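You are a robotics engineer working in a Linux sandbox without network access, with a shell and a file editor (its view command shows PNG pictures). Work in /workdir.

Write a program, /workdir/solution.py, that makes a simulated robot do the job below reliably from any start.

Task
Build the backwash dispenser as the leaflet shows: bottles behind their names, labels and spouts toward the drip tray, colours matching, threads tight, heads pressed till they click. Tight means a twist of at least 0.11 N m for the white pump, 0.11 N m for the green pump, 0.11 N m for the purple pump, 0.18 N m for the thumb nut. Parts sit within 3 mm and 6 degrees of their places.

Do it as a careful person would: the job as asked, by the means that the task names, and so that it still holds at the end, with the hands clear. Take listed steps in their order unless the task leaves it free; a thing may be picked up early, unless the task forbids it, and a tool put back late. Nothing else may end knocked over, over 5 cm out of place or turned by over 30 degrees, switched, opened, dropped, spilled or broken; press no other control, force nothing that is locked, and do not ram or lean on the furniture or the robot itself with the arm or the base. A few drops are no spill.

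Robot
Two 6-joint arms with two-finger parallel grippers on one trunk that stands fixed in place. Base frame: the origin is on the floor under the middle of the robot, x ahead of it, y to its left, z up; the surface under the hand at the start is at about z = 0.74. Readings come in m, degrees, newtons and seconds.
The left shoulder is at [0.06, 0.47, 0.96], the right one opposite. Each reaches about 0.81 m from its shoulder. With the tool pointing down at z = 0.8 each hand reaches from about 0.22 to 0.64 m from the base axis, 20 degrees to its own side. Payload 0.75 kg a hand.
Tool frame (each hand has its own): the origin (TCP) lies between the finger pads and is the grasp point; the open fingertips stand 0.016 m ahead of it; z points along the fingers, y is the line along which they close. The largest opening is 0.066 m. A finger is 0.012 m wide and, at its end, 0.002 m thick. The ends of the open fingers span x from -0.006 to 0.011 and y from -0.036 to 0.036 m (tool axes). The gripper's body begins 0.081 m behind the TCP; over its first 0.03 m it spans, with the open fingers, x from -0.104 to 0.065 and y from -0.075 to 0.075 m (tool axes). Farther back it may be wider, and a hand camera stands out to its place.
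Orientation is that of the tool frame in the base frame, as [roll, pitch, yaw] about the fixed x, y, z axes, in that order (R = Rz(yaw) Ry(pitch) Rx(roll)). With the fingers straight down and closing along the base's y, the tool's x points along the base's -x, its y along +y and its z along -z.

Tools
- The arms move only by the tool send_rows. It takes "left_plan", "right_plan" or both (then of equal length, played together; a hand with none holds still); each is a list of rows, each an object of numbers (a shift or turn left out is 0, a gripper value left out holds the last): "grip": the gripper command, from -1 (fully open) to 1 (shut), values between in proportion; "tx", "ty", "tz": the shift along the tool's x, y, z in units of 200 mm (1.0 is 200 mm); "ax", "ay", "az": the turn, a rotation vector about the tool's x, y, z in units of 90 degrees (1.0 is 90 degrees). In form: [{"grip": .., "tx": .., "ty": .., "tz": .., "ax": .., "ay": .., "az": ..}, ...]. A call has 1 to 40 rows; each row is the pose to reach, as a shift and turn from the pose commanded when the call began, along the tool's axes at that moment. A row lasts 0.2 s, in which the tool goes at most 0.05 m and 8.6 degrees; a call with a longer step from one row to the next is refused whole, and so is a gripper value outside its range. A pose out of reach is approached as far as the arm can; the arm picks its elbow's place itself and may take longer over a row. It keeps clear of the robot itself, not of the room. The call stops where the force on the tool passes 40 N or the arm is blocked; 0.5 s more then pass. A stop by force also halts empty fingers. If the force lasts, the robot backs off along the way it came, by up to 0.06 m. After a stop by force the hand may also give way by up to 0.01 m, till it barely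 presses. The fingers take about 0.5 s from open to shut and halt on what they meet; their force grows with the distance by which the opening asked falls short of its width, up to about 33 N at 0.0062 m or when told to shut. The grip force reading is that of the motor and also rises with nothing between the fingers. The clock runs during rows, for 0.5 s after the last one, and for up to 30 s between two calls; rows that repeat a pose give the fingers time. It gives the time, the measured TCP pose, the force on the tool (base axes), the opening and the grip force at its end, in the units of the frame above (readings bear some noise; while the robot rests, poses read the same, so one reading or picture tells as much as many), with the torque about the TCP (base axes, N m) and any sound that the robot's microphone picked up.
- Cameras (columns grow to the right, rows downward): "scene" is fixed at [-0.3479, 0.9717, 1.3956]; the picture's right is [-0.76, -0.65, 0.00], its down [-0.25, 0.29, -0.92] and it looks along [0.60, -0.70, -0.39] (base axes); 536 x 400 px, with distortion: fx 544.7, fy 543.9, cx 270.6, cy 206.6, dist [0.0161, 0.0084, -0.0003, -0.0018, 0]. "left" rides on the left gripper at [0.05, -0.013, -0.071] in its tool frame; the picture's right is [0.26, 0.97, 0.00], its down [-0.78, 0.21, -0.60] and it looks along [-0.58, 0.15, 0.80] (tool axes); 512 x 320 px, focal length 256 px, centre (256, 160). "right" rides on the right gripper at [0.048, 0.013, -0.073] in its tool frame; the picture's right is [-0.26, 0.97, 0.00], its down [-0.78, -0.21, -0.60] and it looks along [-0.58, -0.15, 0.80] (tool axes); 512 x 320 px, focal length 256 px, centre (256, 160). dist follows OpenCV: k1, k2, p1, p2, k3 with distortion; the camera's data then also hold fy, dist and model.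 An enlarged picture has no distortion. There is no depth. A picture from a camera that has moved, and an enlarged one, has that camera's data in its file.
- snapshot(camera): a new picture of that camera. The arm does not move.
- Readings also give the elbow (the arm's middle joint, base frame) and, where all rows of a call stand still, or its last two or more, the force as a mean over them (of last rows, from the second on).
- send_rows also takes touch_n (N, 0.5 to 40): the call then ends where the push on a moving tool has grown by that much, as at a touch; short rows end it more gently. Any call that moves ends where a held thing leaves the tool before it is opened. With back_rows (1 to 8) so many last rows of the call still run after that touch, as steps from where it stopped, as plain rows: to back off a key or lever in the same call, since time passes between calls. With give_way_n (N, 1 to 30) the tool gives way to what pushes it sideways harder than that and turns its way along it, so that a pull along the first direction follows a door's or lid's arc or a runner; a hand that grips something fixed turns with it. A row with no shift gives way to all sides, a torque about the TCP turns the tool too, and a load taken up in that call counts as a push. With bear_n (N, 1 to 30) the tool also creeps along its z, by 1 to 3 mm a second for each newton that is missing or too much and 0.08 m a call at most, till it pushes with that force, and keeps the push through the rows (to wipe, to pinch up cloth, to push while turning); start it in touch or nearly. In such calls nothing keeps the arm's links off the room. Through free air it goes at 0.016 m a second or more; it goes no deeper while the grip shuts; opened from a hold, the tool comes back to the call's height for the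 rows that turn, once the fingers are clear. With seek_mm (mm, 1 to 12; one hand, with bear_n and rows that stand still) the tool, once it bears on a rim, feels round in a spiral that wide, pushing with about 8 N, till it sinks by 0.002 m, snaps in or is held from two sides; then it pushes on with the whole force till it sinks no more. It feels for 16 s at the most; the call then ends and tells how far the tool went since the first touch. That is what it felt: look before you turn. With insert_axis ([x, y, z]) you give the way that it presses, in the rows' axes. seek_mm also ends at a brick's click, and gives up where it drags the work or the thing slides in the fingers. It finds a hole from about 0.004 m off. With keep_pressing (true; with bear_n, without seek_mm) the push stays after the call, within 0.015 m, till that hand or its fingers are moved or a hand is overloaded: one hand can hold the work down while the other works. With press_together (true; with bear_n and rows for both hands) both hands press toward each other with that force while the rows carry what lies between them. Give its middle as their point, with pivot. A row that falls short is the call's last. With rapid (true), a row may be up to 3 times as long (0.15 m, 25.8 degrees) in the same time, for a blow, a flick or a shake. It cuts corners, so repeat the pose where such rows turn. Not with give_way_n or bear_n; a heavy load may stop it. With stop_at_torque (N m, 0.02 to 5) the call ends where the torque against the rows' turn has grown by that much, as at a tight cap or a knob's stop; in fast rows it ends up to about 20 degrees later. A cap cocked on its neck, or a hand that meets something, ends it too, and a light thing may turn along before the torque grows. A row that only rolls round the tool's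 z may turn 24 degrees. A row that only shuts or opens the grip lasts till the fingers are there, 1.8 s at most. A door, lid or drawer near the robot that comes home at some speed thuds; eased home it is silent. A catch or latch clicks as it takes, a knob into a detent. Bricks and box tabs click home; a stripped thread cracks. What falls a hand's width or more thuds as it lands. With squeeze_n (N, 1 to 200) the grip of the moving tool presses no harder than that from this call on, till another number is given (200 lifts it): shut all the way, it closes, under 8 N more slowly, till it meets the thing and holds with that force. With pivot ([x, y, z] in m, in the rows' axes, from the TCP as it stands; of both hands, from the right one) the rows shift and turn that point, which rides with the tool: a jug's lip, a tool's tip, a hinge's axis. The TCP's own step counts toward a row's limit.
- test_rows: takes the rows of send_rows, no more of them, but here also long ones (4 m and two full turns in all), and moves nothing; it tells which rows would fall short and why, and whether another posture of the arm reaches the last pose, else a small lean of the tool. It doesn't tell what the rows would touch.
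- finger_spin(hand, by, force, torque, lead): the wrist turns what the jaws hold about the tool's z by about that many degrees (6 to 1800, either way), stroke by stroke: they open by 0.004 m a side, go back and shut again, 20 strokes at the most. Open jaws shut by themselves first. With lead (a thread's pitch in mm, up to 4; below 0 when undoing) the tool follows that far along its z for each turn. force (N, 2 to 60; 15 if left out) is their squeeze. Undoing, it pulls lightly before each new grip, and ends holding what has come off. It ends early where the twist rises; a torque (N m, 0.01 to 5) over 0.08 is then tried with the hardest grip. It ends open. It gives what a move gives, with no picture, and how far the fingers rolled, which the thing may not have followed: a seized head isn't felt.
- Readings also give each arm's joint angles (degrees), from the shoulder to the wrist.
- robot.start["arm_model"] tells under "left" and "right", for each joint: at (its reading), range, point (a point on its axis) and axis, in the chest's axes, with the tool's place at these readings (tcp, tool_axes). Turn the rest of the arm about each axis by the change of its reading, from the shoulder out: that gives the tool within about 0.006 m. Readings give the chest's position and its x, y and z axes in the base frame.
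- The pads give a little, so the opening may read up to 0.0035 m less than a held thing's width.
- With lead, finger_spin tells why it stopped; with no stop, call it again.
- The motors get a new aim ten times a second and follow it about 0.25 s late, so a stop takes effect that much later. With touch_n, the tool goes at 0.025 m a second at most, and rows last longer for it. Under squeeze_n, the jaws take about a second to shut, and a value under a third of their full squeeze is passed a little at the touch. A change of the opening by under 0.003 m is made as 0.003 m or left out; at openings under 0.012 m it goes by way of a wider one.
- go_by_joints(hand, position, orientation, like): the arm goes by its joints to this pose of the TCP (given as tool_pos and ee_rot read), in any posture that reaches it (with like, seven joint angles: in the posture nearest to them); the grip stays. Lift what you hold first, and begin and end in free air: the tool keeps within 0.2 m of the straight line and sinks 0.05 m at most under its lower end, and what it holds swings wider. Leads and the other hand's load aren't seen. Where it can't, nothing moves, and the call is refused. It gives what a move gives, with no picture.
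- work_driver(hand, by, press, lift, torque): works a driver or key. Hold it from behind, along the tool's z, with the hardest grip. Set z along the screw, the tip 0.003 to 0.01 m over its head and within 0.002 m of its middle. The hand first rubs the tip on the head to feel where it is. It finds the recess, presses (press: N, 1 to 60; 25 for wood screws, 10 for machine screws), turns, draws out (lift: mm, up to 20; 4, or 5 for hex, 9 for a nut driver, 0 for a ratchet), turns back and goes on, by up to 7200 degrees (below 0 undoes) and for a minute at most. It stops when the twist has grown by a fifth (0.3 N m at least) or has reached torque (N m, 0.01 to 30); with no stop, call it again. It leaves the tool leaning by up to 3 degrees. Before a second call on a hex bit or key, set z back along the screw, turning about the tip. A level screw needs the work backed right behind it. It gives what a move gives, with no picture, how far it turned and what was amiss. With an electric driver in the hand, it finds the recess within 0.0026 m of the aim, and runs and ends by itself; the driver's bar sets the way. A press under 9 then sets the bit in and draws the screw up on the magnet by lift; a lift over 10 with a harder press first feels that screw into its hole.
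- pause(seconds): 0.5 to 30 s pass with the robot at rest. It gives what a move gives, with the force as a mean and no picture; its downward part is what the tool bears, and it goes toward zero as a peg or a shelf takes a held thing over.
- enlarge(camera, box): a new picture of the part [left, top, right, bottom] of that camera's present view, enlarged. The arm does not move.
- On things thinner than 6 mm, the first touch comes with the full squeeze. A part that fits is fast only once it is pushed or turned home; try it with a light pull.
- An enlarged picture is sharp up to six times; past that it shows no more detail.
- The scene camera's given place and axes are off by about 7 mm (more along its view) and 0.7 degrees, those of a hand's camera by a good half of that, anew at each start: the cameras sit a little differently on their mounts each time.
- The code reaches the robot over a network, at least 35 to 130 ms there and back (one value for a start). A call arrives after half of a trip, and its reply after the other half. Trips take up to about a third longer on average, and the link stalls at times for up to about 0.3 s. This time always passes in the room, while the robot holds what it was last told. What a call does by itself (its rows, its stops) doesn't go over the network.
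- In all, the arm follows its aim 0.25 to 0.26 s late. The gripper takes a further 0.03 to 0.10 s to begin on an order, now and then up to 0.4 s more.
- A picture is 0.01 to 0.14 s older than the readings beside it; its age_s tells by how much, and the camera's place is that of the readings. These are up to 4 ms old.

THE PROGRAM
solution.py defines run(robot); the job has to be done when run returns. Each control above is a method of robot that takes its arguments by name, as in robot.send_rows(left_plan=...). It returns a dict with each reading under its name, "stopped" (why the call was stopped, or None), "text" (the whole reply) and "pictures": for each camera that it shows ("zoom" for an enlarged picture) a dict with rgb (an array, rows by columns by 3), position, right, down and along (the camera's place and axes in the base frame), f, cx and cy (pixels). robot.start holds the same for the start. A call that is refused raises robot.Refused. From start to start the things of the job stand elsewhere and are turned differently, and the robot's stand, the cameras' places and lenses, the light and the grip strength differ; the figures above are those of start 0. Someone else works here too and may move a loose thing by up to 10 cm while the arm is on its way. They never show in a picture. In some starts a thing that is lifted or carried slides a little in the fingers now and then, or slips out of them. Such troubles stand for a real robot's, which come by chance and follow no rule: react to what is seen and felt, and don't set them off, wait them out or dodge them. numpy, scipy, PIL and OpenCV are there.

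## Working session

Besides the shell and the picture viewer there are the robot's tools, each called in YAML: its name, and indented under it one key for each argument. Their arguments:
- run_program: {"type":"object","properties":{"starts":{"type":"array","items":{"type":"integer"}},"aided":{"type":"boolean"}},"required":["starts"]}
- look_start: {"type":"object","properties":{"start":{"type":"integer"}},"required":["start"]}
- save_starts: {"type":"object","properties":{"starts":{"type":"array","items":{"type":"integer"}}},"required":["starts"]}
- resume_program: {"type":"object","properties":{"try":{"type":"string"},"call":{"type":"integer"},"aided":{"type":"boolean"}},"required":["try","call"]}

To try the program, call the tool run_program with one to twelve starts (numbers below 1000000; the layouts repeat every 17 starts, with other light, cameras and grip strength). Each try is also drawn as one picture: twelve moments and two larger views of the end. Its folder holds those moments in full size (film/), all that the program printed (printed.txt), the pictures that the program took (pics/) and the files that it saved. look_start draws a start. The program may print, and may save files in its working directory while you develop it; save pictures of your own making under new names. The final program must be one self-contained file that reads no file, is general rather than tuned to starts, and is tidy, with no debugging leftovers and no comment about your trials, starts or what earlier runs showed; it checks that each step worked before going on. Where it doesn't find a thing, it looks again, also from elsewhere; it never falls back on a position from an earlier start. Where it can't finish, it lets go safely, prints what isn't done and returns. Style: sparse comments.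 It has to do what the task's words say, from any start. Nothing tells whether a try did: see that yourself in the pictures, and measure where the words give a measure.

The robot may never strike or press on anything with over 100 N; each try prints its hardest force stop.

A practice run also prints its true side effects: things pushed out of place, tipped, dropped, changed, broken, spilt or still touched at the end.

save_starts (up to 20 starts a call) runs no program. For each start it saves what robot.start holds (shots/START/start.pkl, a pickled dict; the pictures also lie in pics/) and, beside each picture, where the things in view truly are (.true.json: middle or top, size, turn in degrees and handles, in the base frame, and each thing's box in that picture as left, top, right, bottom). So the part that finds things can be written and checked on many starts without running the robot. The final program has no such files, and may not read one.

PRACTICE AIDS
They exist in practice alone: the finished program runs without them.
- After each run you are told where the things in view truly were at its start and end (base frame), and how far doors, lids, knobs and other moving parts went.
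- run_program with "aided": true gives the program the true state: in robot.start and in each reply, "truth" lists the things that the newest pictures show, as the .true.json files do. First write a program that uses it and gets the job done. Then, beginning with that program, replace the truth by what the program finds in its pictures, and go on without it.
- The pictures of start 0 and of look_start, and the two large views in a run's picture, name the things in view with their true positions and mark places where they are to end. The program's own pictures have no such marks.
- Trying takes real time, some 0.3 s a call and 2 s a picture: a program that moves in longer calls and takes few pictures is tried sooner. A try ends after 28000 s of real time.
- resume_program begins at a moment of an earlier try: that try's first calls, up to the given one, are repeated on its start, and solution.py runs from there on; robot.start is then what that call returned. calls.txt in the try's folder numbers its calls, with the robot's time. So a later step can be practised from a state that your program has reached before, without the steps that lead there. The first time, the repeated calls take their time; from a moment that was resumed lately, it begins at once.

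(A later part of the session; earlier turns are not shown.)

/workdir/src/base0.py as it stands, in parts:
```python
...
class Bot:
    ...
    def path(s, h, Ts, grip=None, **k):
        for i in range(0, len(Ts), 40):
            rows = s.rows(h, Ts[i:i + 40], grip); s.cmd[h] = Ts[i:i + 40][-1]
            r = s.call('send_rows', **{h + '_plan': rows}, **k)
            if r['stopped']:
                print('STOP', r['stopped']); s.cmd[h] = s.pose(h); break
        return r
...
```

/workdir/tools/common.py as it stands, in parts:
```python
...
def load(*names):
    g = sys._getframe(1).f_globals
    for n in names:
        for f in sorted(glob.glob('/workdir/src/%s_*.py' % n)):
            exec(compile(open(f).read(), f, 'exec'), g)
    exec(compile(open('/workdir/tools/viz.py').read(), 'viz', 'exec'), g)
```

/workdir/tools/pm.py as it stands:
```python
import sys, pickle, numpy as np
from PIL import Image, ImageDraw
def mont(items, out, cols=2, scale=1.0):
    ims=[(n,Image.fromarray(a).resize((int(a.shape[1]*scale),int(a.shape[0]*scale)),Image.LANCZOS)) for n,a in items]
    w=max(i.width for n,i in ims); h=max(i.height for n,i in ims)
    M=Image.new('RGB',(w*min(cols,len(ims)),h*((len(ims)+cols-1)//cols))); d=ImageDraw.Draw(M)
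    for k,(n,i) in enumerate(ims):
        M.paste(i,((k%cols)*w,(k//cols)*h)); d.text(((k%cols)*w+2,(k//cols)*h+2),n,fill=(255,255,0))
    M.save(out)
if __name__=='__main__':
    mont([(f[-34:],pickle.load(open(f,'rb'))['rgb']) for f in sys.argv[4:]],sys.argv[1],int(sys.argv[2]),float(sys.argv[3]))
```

View /workdir/tmp/a.png

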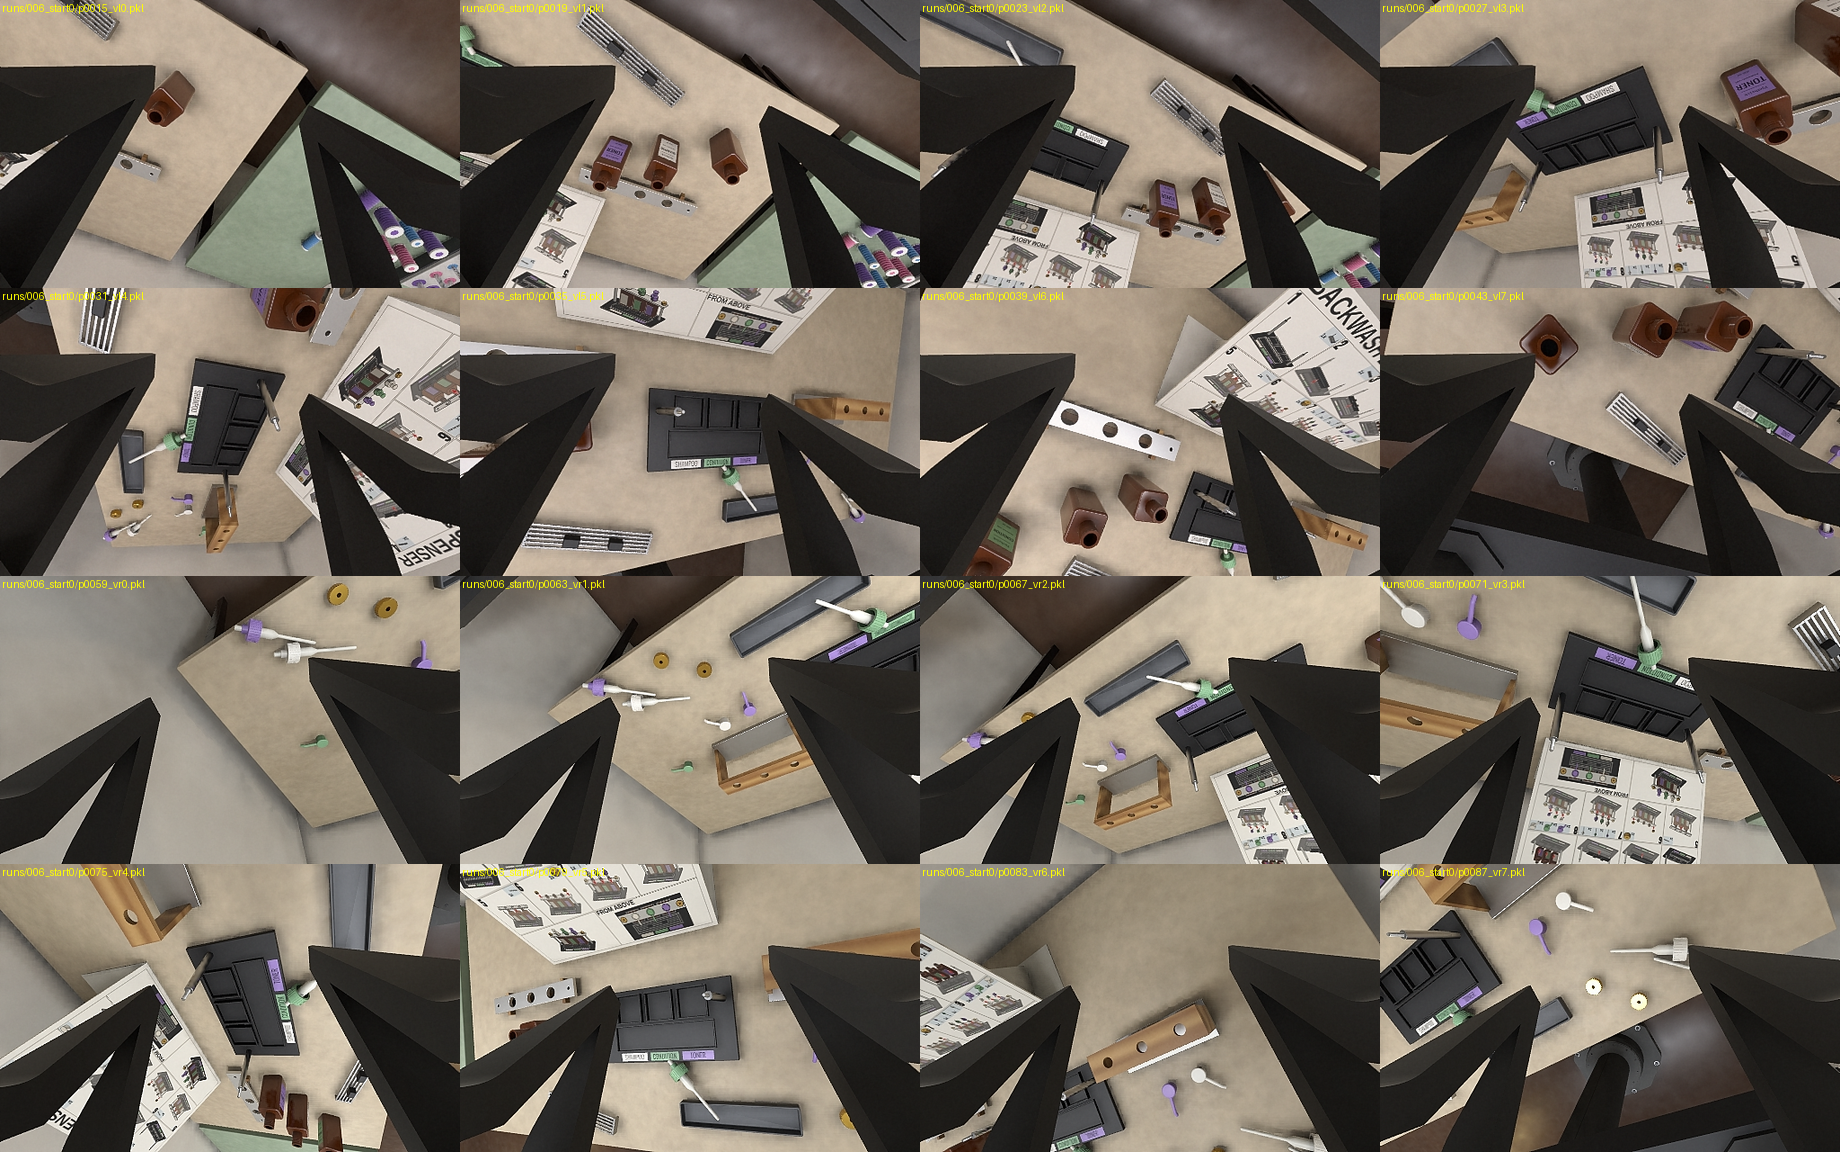

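```bash
cd /workdir && cat exp/e2.py && cat tools/lay.py | head -8 && python tools/lay.py; ls pics tmp
```

```text
def run(robot):
    t0 = time.time(); print('t0', t0 % 10000)
    b = Bot(robot)
    tr = {t['name']: t for t in robot.start['truth']}
    HC = {h: inv(b.pose(h)) @ cam_of(robot.start['pictures'][h]) for h in SH}
    for h in SH: print(h, HC[h].round(4).tolist(), ik(h, b.pose(h)), joints(b, h))
    def look(h, X, az, tilt, roll, dist, tag, r=None):
        T = tool([0, 0, 0], az, tilt, roll); C = T @ HC[h]
        ray = C[:3, :3] @ [0, -0.3, 1]; ray /= np.linalg.norm(ray)
        T[:3, 3] = np.array(X) - ray * dist - C[:3, 3]
        if T[2, 3] < 0.90: print('low', tag); return
        if not jmove(b, h, T): return
        b.call('pause', seconds=0.5)
        p = b.pic(h, tag=tag)
        if r: b.pic(h, box_at(p, X, r), tag=tag + 'z')
    park = {'left': tool([0.28, 0.55, 1.08]), 'right': tool([0.28, -0.55, 1.08])}
    S = np.array(tr['dispenser stand']['centre']); S[2] = 0.76
    jmove(b, 'left', park['left'])
    for i, (az, tilt, roll, d) in enumerate([(30, 0, 0, 0.33), (30, 10, 0, 0.3), (0, 10, 0, 0.3), (40, 25, 160, 0.33), (40, 35, -160, 0.33), (40, 20, 90, 0.33), (40, 20, -90, 0.33), (30, -15, 0, 0.4), (60, 0, 0, 0.45)]):
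        look('right', S, az, tilt, roll, d, 'standR%d' % i, 0.17)
    jmove(b, 'right', park['right'])
    for i, (az, tilt, roll, d) in enumerate([(-30, 0, 0, 0.33), (-30, 10, 0, 0.3), (0, 10, 0, 0.3), (-40, 25, 160, 0.33), (-40, 35, -160, 0.33), (-40, 20, 90, 0.33), (-40, 20, -90, 0.33), (-30, -15, 0, 0.4), (-60, 0, 0, 0.45)]):
        look('left', S, az, tilt, roll, d, 'standL%d' % i, 0.17)
    for n, r in (('locking bar', 0.16), ('drip grid', 0.12), ('shampoo refill bottle', 0.1)):
        X = tr[n]['centre']
        for i, (az, tilt, roll, d) in enumerate([(0, 0, 0, 0.3), (0, 15, 160, 0.3), (0, 0, 90, 0.3)]):
            look('left', X, az, tilt, roll, d, n.split()[1] + str(i), r)
    jmove(b, 'left', park['left'])
    for n, r in (('drip tray', 0.12), ('thumb nut', 0.03), ('green pump', 0.09), ('white pump head', 0.05), ('pump holder', 0.13)):
        X = tr[n]['centre']
        for i, (az, tilt, roll, d) in enumerate([(0, 0, 0, 0.28), (0, 15, 160, 0.28), (0, 0, -90, 0.28)]):
            look('right', X, az, tilt, roll, d, n.replace(' ', '') + str(i), r)
    jmove(b, 'right', park['right'])
    sp = b.pic('scene', tag='scene')
    for n, t in tr.items():
        b.pic('scene', box_at(sp, t['centre'], max(t['size']) * 0.7), tag='S' + n.replace(' ', ''))
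    d = sp['along']; az = np.degrees(np.arctan2(d[1], d[0]))
    for i, roll in enumerate((0, 90, -90)):
        T = tool([0.42, 0.3, 1.0], az, 0, roll)
        if jmove(b, 'left', T):
            p = b.pic('scene', box_at(sp, T[:3, 3] + [0, 0, 0.07], 0.16), tag='hand%d' % i); b.show('left')
    b.save(); print('t', time.time() - t0)
import json, glob, numpy as np, pickle
from PIL import Image, ImageDraw
W,H=560,300
M=Image.new('RGB',(W*3,H*6),'white'); d=ImageDraw.Draw(M)
S=430
col={'white':'gray','green':'green','purple':'purple','thumb':'orange','shampoo':'gray','conditioner':'green','toner':'purple'}
for s in range(17):
    T={}
0 [-0.35  0.97  1.4 ] (400, 536, 3) 545 (320, 512, 3) 256 256 [0.0001, -0.0, 0.9601] [0.06, 0.47, 0.0] [0.2876, 0.0313, 1.0708] [0.3629, -0.2065, 1.0188] [[0.74, 0.868]] [[0.292, 0.152, 0.128]]
1 [0.2  1.33 1.27] (400, 536, 3) 545 (320, 512, 3) 256 256 [0.0, -0.0001, 0.9599] [0.06, 0.47, 0.0] [0.3278, 0.1316, 1.0153] [0.3802, -0.1711, 0.9732] [[0.74, 0.868]] [[0.292, 0.152, 0.128]]
2 [0.18 0.91 1.23] (400, 536, 3) 509 (320, 512, 3) 256 256 [-0.0, 0.0, 0.9599] [0.06, 0.47, 0.0] [0.3921, 0.1408, 0.9523] [0.3649, -0.2031, 1.0443] [[0.74, 0.868]] [[0.292, 0.152, 0.128]]
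3 [-0.04  0.76  1.21] (400, 536, 3) 529 (320, 512, 3) 256 256 [0.0002, -0.0, 0.96] [0.06, 0.47, 0.0] [0.2819, 0.0669, 1.0486] [0.3873, -0.2567, 1.0641] [[0.74, 0.868]] [[0.292, 0.152, 0.128]]
4 [0.18 0.89 1.26] (400, 536, 3) 545 (320, 512, 3) 256 256 [-0.0001, -0.0, 0.9599] [0.06, 0.47, 0.0] [0.3392, 0.0985, 1.0107] [0.4021, -0.2567, 0.9813] [[0.74, 0.868]] [[0.292, 0.152, 0.128]]
5 [0.16 0.92 1.29] (400, 536, 3) 487 (320, 512, 3) 256 256 [-0.0002, 0.0, 0.96] [0.06, 0.47, 0.0] [0.2719, 0.1, 1.0665] [0.3225, -0.1423, 1.0146] [[0.74, 0.868]] [[0.292, 0.152, 0.128]]
6 [-0.36  0.54  1.22] (400, 536, 3) 411 (320, 512, 3) 256 256 [-0.0, -0.0001, 0.9601] [0.06, 0.47, 0.0] [0.3467, 0.0636, 0.9964] [0.3561, -0.2175, 1.0023] [[0.74, 0.868]] [[0.292, 0.152, 0.128]]
7 [0.39 0.94 1.22] (400, 536, 3) 470 (320, 512, 3) 256 256 [0.0001, -0.0, 0.9602] [0.06, 0.47, 0.0] [0.3354, 0.1119, 1.0164] [0.3077, -0.1737, 1.064] [[0.74, 0.868]] [[0.292, 0.152, 0.128]]
8 [-0.06  1.2   1.35] (400, 536, 3) 545 (320, 512, 3) 256 256 [0.0001, -0.0001, 0.9601] [0.06, 0.47, 0.0] [0.3216, 0.1477, 1.0631] [0.3299, -0.1249, 1.0417] [[0.74, 0.868]] [[0.292, 0.152, 0.128]]
9 [0.02 0.95 1.07] (400, 536, 3) 545 (320, 512, 3) 256 256 [0.0002, -0.0001, 0.96] [0.06, 0.47, 0.0] [0.3296, 0.1287, 0.9877] [0.3496, -0.2288, 1.0388] [[0.74, 0.868]] [[0.292, 0.152, 0.128]]
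10 [0.21 0.96 1.11] (400, 536, 3) 510 (320, 512, 3) 256 256 [0.0001, 0.0001, 0.9599] [0.06, 0.47, 0.0] [0.3224, 0.1465, 1.0079] [0.3298, -0.1269, 1.0313] [[0.74, 0.868]] [[0.292, 0.152, 0.128]]
11 [-0.    1.21  1.12] (400, 536, 3) 545 (320, 512, 3) 256 256 [-0.0, -0.0001, 0.96] [0.06, 0.47, 0.0] [0.3509, 0.0278, 0.9507] [0.3684, -0.2466, 0.9893] [[0.74, 0.868]] [[0.292, 0.152, 0.128]]
12 [-0.1   1.23  1.33] (400, 536, 3) 545 (320, 512, 3) 256 256 [-0.0, 0.0001, 0.9599] [0.06, 0.47, 0.0] [0.3253, 0.1376, 0.9899] [0.374, -0.1847, 1.011] [[0.74, 0.868]] [[0.292, 0.152, 0.128]]
13 [-0.34  0.99  1.42] (400, 536, 3) 545 (320, 512, 3) 256 256 [0.0001, -0.0001, 0.9601] [0.06, 0.47, 0.0] [0.2763, 0.0855, 1.0578] [0.2635, -0.119, 1.0657] [[0.74, 0.868]] [[0.292, 0.152, 0.128]]
14 [ 0.36 -0.39  1.84] (400, 536, 3) 328 (320, 512, 3) 256 256 [0.0002, 0.0001, 0.96] [0.06, 0.47, 0.0] [0.337, 0.1058, 0.9952] [0.4065, -0.229, 0.9847] [[0.74, 0.868]] [[0.292, 0.152, 0.128]]
15 [0.21 0.93 1.28] (400, 536, 3) 541 (320, 512, 3) 256 256 [-0.0001, 0.0001, 0.96] [0.06, 0.47, 0.0] [0.2855, 0.0429, 1.0363] [0.3101, -0.1689, 1.049] [[0.74, 0.868]] [[0.292, 0.152, 0.128]]
16 [0.08 0.88 1.28] (400, 536, 3) 435 (320, 512, 3) 256 256 [0.0, 0.0001, 0.96] [0.06, 0.47, 0.0] [0.2787, 0.0779, 1.0583] [0.3193, -0.1508, 1.0262] [[0.74, 0.868]] [[0.292, 0.152, 0.128]]
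dict_keys(['stopped', 'text', 'clock', 'left_tool_pos', 'left_ee_rot', 'left_contact_force', 'left_wrist_torque', 'left_finger_gap', 'left_grasp_force', 'left_joint angles', 'left_elbow', 'right_tool_pos', 'right_ee_rot', 'right_contact_force', 'right_wrist_torque', 'right_finger_gap', 'right_grasp_force', 'right_joint angles', 'right_elbow', 'chest position', 'chest axes', 'pictures', 'arm_model']) {'position': array([0.2312, 0.0642, 1.1315]), 'right': array([-0.2542,  0.9668,  0.0222]), 'down': array([0.7822, 0.1921, 0.5926]), 'along': array([ 0.5686,  0.1681, -0.8052]), 'f': 255.9, 'cx': 256.0, 'cy': 160.0, 'age_s': 0.053}
pics:

tmp:
a.png
b.png
c.png
m1.py
m2.py
o1.png
o2.png
o4.png
```

```bash
cd /workdir && tail -5 tools/lay.py; cat runs/004_start2/solution.py | sed -n '/^def run/,$p'; cat runs/004_start2/printed.txt | cut -c1-260 | head -30
```

```text
            d.line([P(c),P(c-v*sy/2)],fill=cc)
    st=pickle.load(open(f'shots/{s}/start.pkl','rb'))
    print(s,np.round(st['pictures']['scene']['position'],2),st['pictures']['scene']['rgb'].shape,round(st['pictures']['scene']['f']),st['pictures']['left']['rgb'].shape,round(st['pictures']['left']['f']),round(st['pictures']['right']['f']),st['chest position'],st['arm_model']['left']['point'][1],st['left_tool_pos'],st['right_tool_pos'],[t['foot_top_z'] for t in T.values() if 'stand' in t['name']], [t['size'] for t in T.values() if 'stand' in t['name']])
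M.save('tmp/a.png')
print(st.keys(), {k:v for k,v in st['pictures']['left'].items() if k!='rgb'})
def run(robot):
    b = Bot(robot)
    st = [t for t in robot.start['truth'] if 'stand' in t['name']][0]
    S = frame(Rz(st['yaw'] + 90), st['centre'][:2] + [0.74])
    b.move('left', tool([0.33, 0.35, 1.05]))
    h = 'right'
    post = (S @ [0.04, -0.125, 0.09, 1])[:3]
    az = azim(h, post)
    back = tool(post, az, 45) @ frame(p=[0, 0, -0.07])
    b.move(h, frame(p=[0, 0, 0.06]) @ back); b.move(h, back); b.show(h); b.pic(h, tag='a'); b.pic('scene', tag='s')
    b.move(h, tool(post, az, 45), v=0.02); b.show(h); b.pic(h, tag='b')
    b.grip(h, 1); b.show(h); b.pic(h, tag='c')
    for i in range(8):
        b.move(h, frame(p=[-0.007, -0.003, 0]) @ b.cmd[h], v=0.004); b.show(h)
    print(b.truth('dispenser stand'))
    for i in range(6):
        b.move(h, frame(p=[0, 0, 0.006]) @ b.cmd[h], v=0.004); b.show(h)
    print(b.truth('dispenser stand'))
    b.pic(h, tag='d')
    b.save()
3  right [0.566, -0.131, 0.8849] [179.4, 45.2, -146.5] F [-1.0, 1.1, 0.9] T [-0.03, 0.05, 0.02] gap 0.0659 0.0 q [33.6, 32.4, 0.0, 88.9, 2.2, 13.6, -2.1] 
6  right [0.6051, -0.1062, 0.8292] [179.9, 44.6, -146.1] F [-4.0, -2.2, 1.4] T [0.0, -0.02, 0.01] gap 0.0659 0.0 q [33.6, 46.1, 0.0, 74.7, 1.3, 14.6, -1.4] 
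8  right [0.6081, -0.1088, 0.8289] [179.8, 44.6, -146.8] F [0.6, -1.6, 0.3] T [0.09, 0.0, -0.03] gap 0.0102 33.6 q [33.3, 46.3, 0.0, 74.3, 0.5, 14.9, -0.5] 
10  right [0.6069, -0.1095, 0.8292] [-179.9, 45.5, -146.5] F [11.7, 7.7, 0.2] T [0.02, -0.03, -0.04] gap 0.0102 32.9 q [33.4, 45.9, 0.0, 75.6, -0.1, 13.1, 0.1] 
11  right [0.6003, -0.1119, 0.8291] [-179.9, 45.4, -146.5] F [10.1, 6.8, -0.1] T [0.05, 0.0, -0.01] gap 0.0102 32.8 q [33.6, 44.7, 0.0, 78.0, -0.7, 12.0, 0.7] 
12  right [0.5936, -0.1145, 0.8289] [180.0, 45.4, -146.5] F [10.8, 6.2, -0.2] T [0.03, 0.0, -0.04] gap 0.0102 33.1 q [33.7, 43.6, 0.0, 80.2, -1.0, 10.8, 1.1] 
13  right [0.5858, -0.1174, 0.8285] [179.9, 45.4, -146.5] F [11.4, 7.7, -0.5] T [-0.02, -0.05, -0.11] gap 0.0102 33.0 q [33.9, 42.3, 0.0, 82.9, -1.6, 9.5, 1.8] 
14  right [0.579, -0.1199, 0.8287] [-180.0, 45.3, -146.5] F [10.7, 7.1, 0.3] T [0.08, 0.0, 0.01] gap 0.0102 33.3 q [34.1, 41.1, 0.0, 85.2, -2.8, 8.4, 3.1] 
15  right [0.5712, -0.1223, 0.8283] [179.9, 45.2, -146.5] F [10.9, 6.8, -0.5] T [0.01, -0.08, -0.03] gap 0.0102 32.5 q [34.4, 40.0, 0.0, 87.4, -4.0, 7.4, 4.6] 
16  right [0.5634, -0.1246, 0.8283] [-180.0, 45.2, -146.4] F [11.5, 6.8, -0.3] T [0.04, -0.04, -0.04] gap 0.0102 33.2 q [34.7, 38.8, 0.0, 89.9, -6.5, 6.1, 7.1] 
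17  right [0.5554, -0.1275, 0.8279] [179.9, 45.1, -146.3] F [10.1, 7.7, 0.7] T [0.11, -0.12, -0.02] gap 0.0102 32.7 q [34.9, 37.7, 0.0, 92.2, -8.8, 5.1, 9.6] 
[{'name': 'dispenser stand', 'centre': [0.548, 0.005, 0.804], 'size': [0.292, 0.152, 0.128], 'yaw': -105.0, 'tilt': 0, 'foot_top_z': [0.74, 0.868]}]
19  right [0.5526, -0.1278, 0.8278] [179.9, 44.4, -146.4] F [8.7, 7.8, -2.0] T [0.11, -0.15, -0.02] gap 0.0102 32.6 q [35.1, 37.4, 0.0, 92.4, -8.7, 5.9, 9.6] 
20  right [0.5504, -0.1282, 0.828] [179.7, 43.7, -146.6] F [8.9, 8.0, -3.5] T [0.02, -0.04, -0.01] gap 0.0102 33.2 q [35.2, 37.1, 0.0, 92.5, -7.4, 6.8, 8.6] 
21  right [0.5479, -0.1287, 0.8281] [179.6, 43.2, -146.7] F [8.2, 8.4, -6.6] T [0.14, -0.12, -0.05] gap 0.0102 32.9 q [35.3, 36.8, 0.0, 92.7, -7.1, 7.4, 8.4] 
22  right [0.5447, -0.1287, 0.8278] [179.5, 42.3, -146.7] F [6.7, 7.2, -8.5] T [0.12, -0.14, -0.07] gap 0.0102 32.8 q [35.4, 36.5, 0.0, 92.8, -6.0, 8.5, 7.5] 
23  right [0.5415, -0.1292, 0.8277] [179.5, 41.4, -146.5] F [6.5, 7.8, -10.6] T [0.11, -0.09, -0.11] gap 0.0102 33.4 q [35.6, 36.2, 0.0, 92.9, -5.5, 9.6, 7.0] 
24  right [0.5398, -0.1292, 0.828] [179.5, 40.9, -146.4] F [7.9, 8.4, -12.3] T [0.17, -0.16, -0.1] gap 0.0099 32.9 q [35.7, 36.0, 0.0, 93.0, -5.2, 10.2, 6.6] 
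[{'name': 'dispenser stand', 'centre': [0.54, 0.002, 0.804], 'size': [0.292, 0.152, 0.128], 'yaw': -109.0, 'tilt': 0, 'foot_top_z': [0.74, 0.868]}]
```

```bash
cd /workdir && ls runs/005_start9 | tr '\n' ' ' && cat > tmp/v.py <<'E'
import sys,pickle,numpy as np,glob
sys.path.insert(0,'tools')
from pm import mont
g=float(sys.argv[3])
fs=[f for a in sys.argv[4:] for f in sorted(glob.glob(a))]
mont([(f[5:],(255*(pickle.load(open(f,'rb'))['rgb']/255.)**(1/g)).astype(np.uint8)) for f in fs],'tmp/a.png',int(sys.argv[1]),float(sys.argv[2]))
E
mv tmp/v.py tools/v.py; python tools/v.py 3 1.0 1.7 'runs/005_start9/*stand[RL][3456]z.pkl' 'runs/005_start9/*Sdisp*'
```

```text
calls.txt film.png log.pkl p0004_standR4.pkl p0005_standR4z.pkl p0008_standR6.pkl p0009_standR6z.pkl p0013_standL1.pkl p0014_standL1z.pkl p0017_standL2.pkl p0018_standL2z.pkl p0021_standL3.pkl p0022_standL3z.pkl p0025_standL4.pkl p0026_standL4z.pkl p0029_standL5.pkl p0030_standL5z.pkl p0033_standL6.pkl p0034_standL6z.pkl p0037_bar0.pkl p0038_bar0z.pkl p0041_bar1.pkl p0042_bar1z.pkl p0045_bar2.pkl p0046_bar2z.pkl p0049_grid0.pkl p0050_grid0z.pkl p0053_grid1.pkl p0054_grid1z.pkl p0057_grid2.pkl p0058_grid2z.pkl p0061_refill0.pkl p0062_refill0z.pkl p0065_refill1.pkl p0066_refill1z.pkl p0069_refill2.pkl p0070_refill2z.pkl p0074_driptray0.pkl p0075_driptray0z.pkl p0078_driptray1.pkl p0079_driptray1z.pkl p0082_driptray2.pkl p0083_driptray2z.pkl p0086_thumbnut0.pkl p0087_thumbnut0z.pkl p0090_thumbnut2.pkl p0091_thumbnut2z.pkl p0094_greenpump0.pkl p0095_greenpump0z.pkl p0098_greenpump1.pkl p0099_greenpump1z.pkl p0102_greenpump2.pkl p0103_greenpump2z.pkl p0106_whitepumphead0.pkl p0107_whitepumphead0z.pkl p0110_whitepumphead1.pkl p0111_whitepumphead1z.pkl p0114_whitepumphead2.pkl p0115_whitepumphead2z.pkl p0118_pumpholder0.pkl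 p0119_pumpholder0z.pkl p0122_pumpholder1.pkl p0123_pumpholder1z.pkl p0126_pumpholder2.pkl p0127_pumpholder2z.pkl p0129_scene.pkl p0130_Sshampoorefillbottle.pkl p0131_Sconditionerrefillbottle.pkl p0132_Stonerrefillbottle.pkl p0133_Slockingbar.pkl p0134_Sdriptray.pkl p0135_Sdripgrid.pkl p0136_Swhitepump.pkl p0137_Swhitepumphead.pkl p0138_Sgreenpump.pkl p0139_Sgreenpumphead.pkl p0140_Spurplepump.pkl p0141_Spurplepumphead.pkl p0142_Sthumbnut.pkl p0143_Sdispenserstand.pkl p0144_Spumpholder.pkl p0146_hand0.pkl p0148_hand1.pkl p0150_hand2.pkl printed.txt solution.py 
```

View /workdir/tmp/a.png

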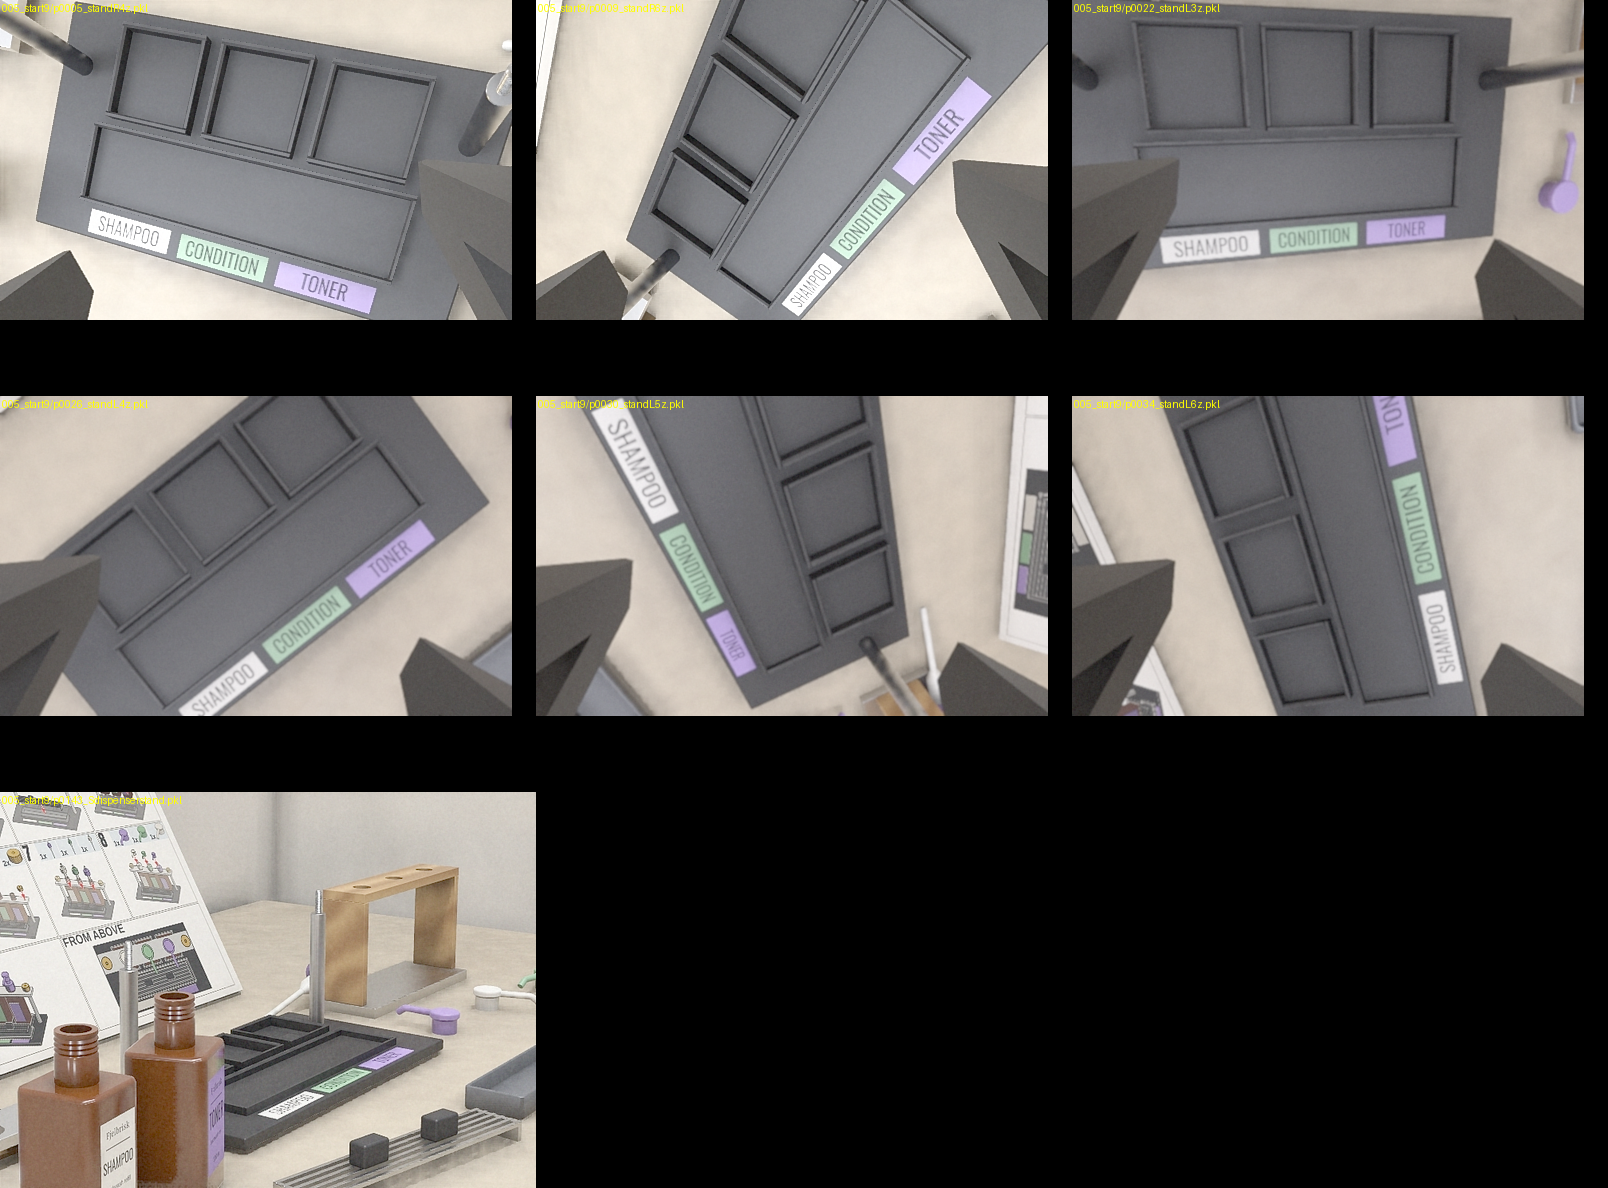

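```bash
cd /workdir && python tools/v.py 4 0.85 1.2 'runs/005_start9/*_Sshampoo*' 'runs/005_start9/*_Slock*' 'runs/005_start9/*_Sdrip*' 'runs/005_start5/*_Sgreenpump*' 'runs/005_start5/*_Sthumb*' 'runs/005_start5/*_Slock*' 'runs/005_start9/*_grid[01]z*' 'runs/005_start9/*_driptray1z*' 'runs/005_start9/*_bar1z*' 'runs/005_start9/*_thumbnut0z*' 'runs/005_start9/*_greenpump[02]z*' 'runs/005_start9/*_whitepumphead0z*'
```

```text
(no output)
```

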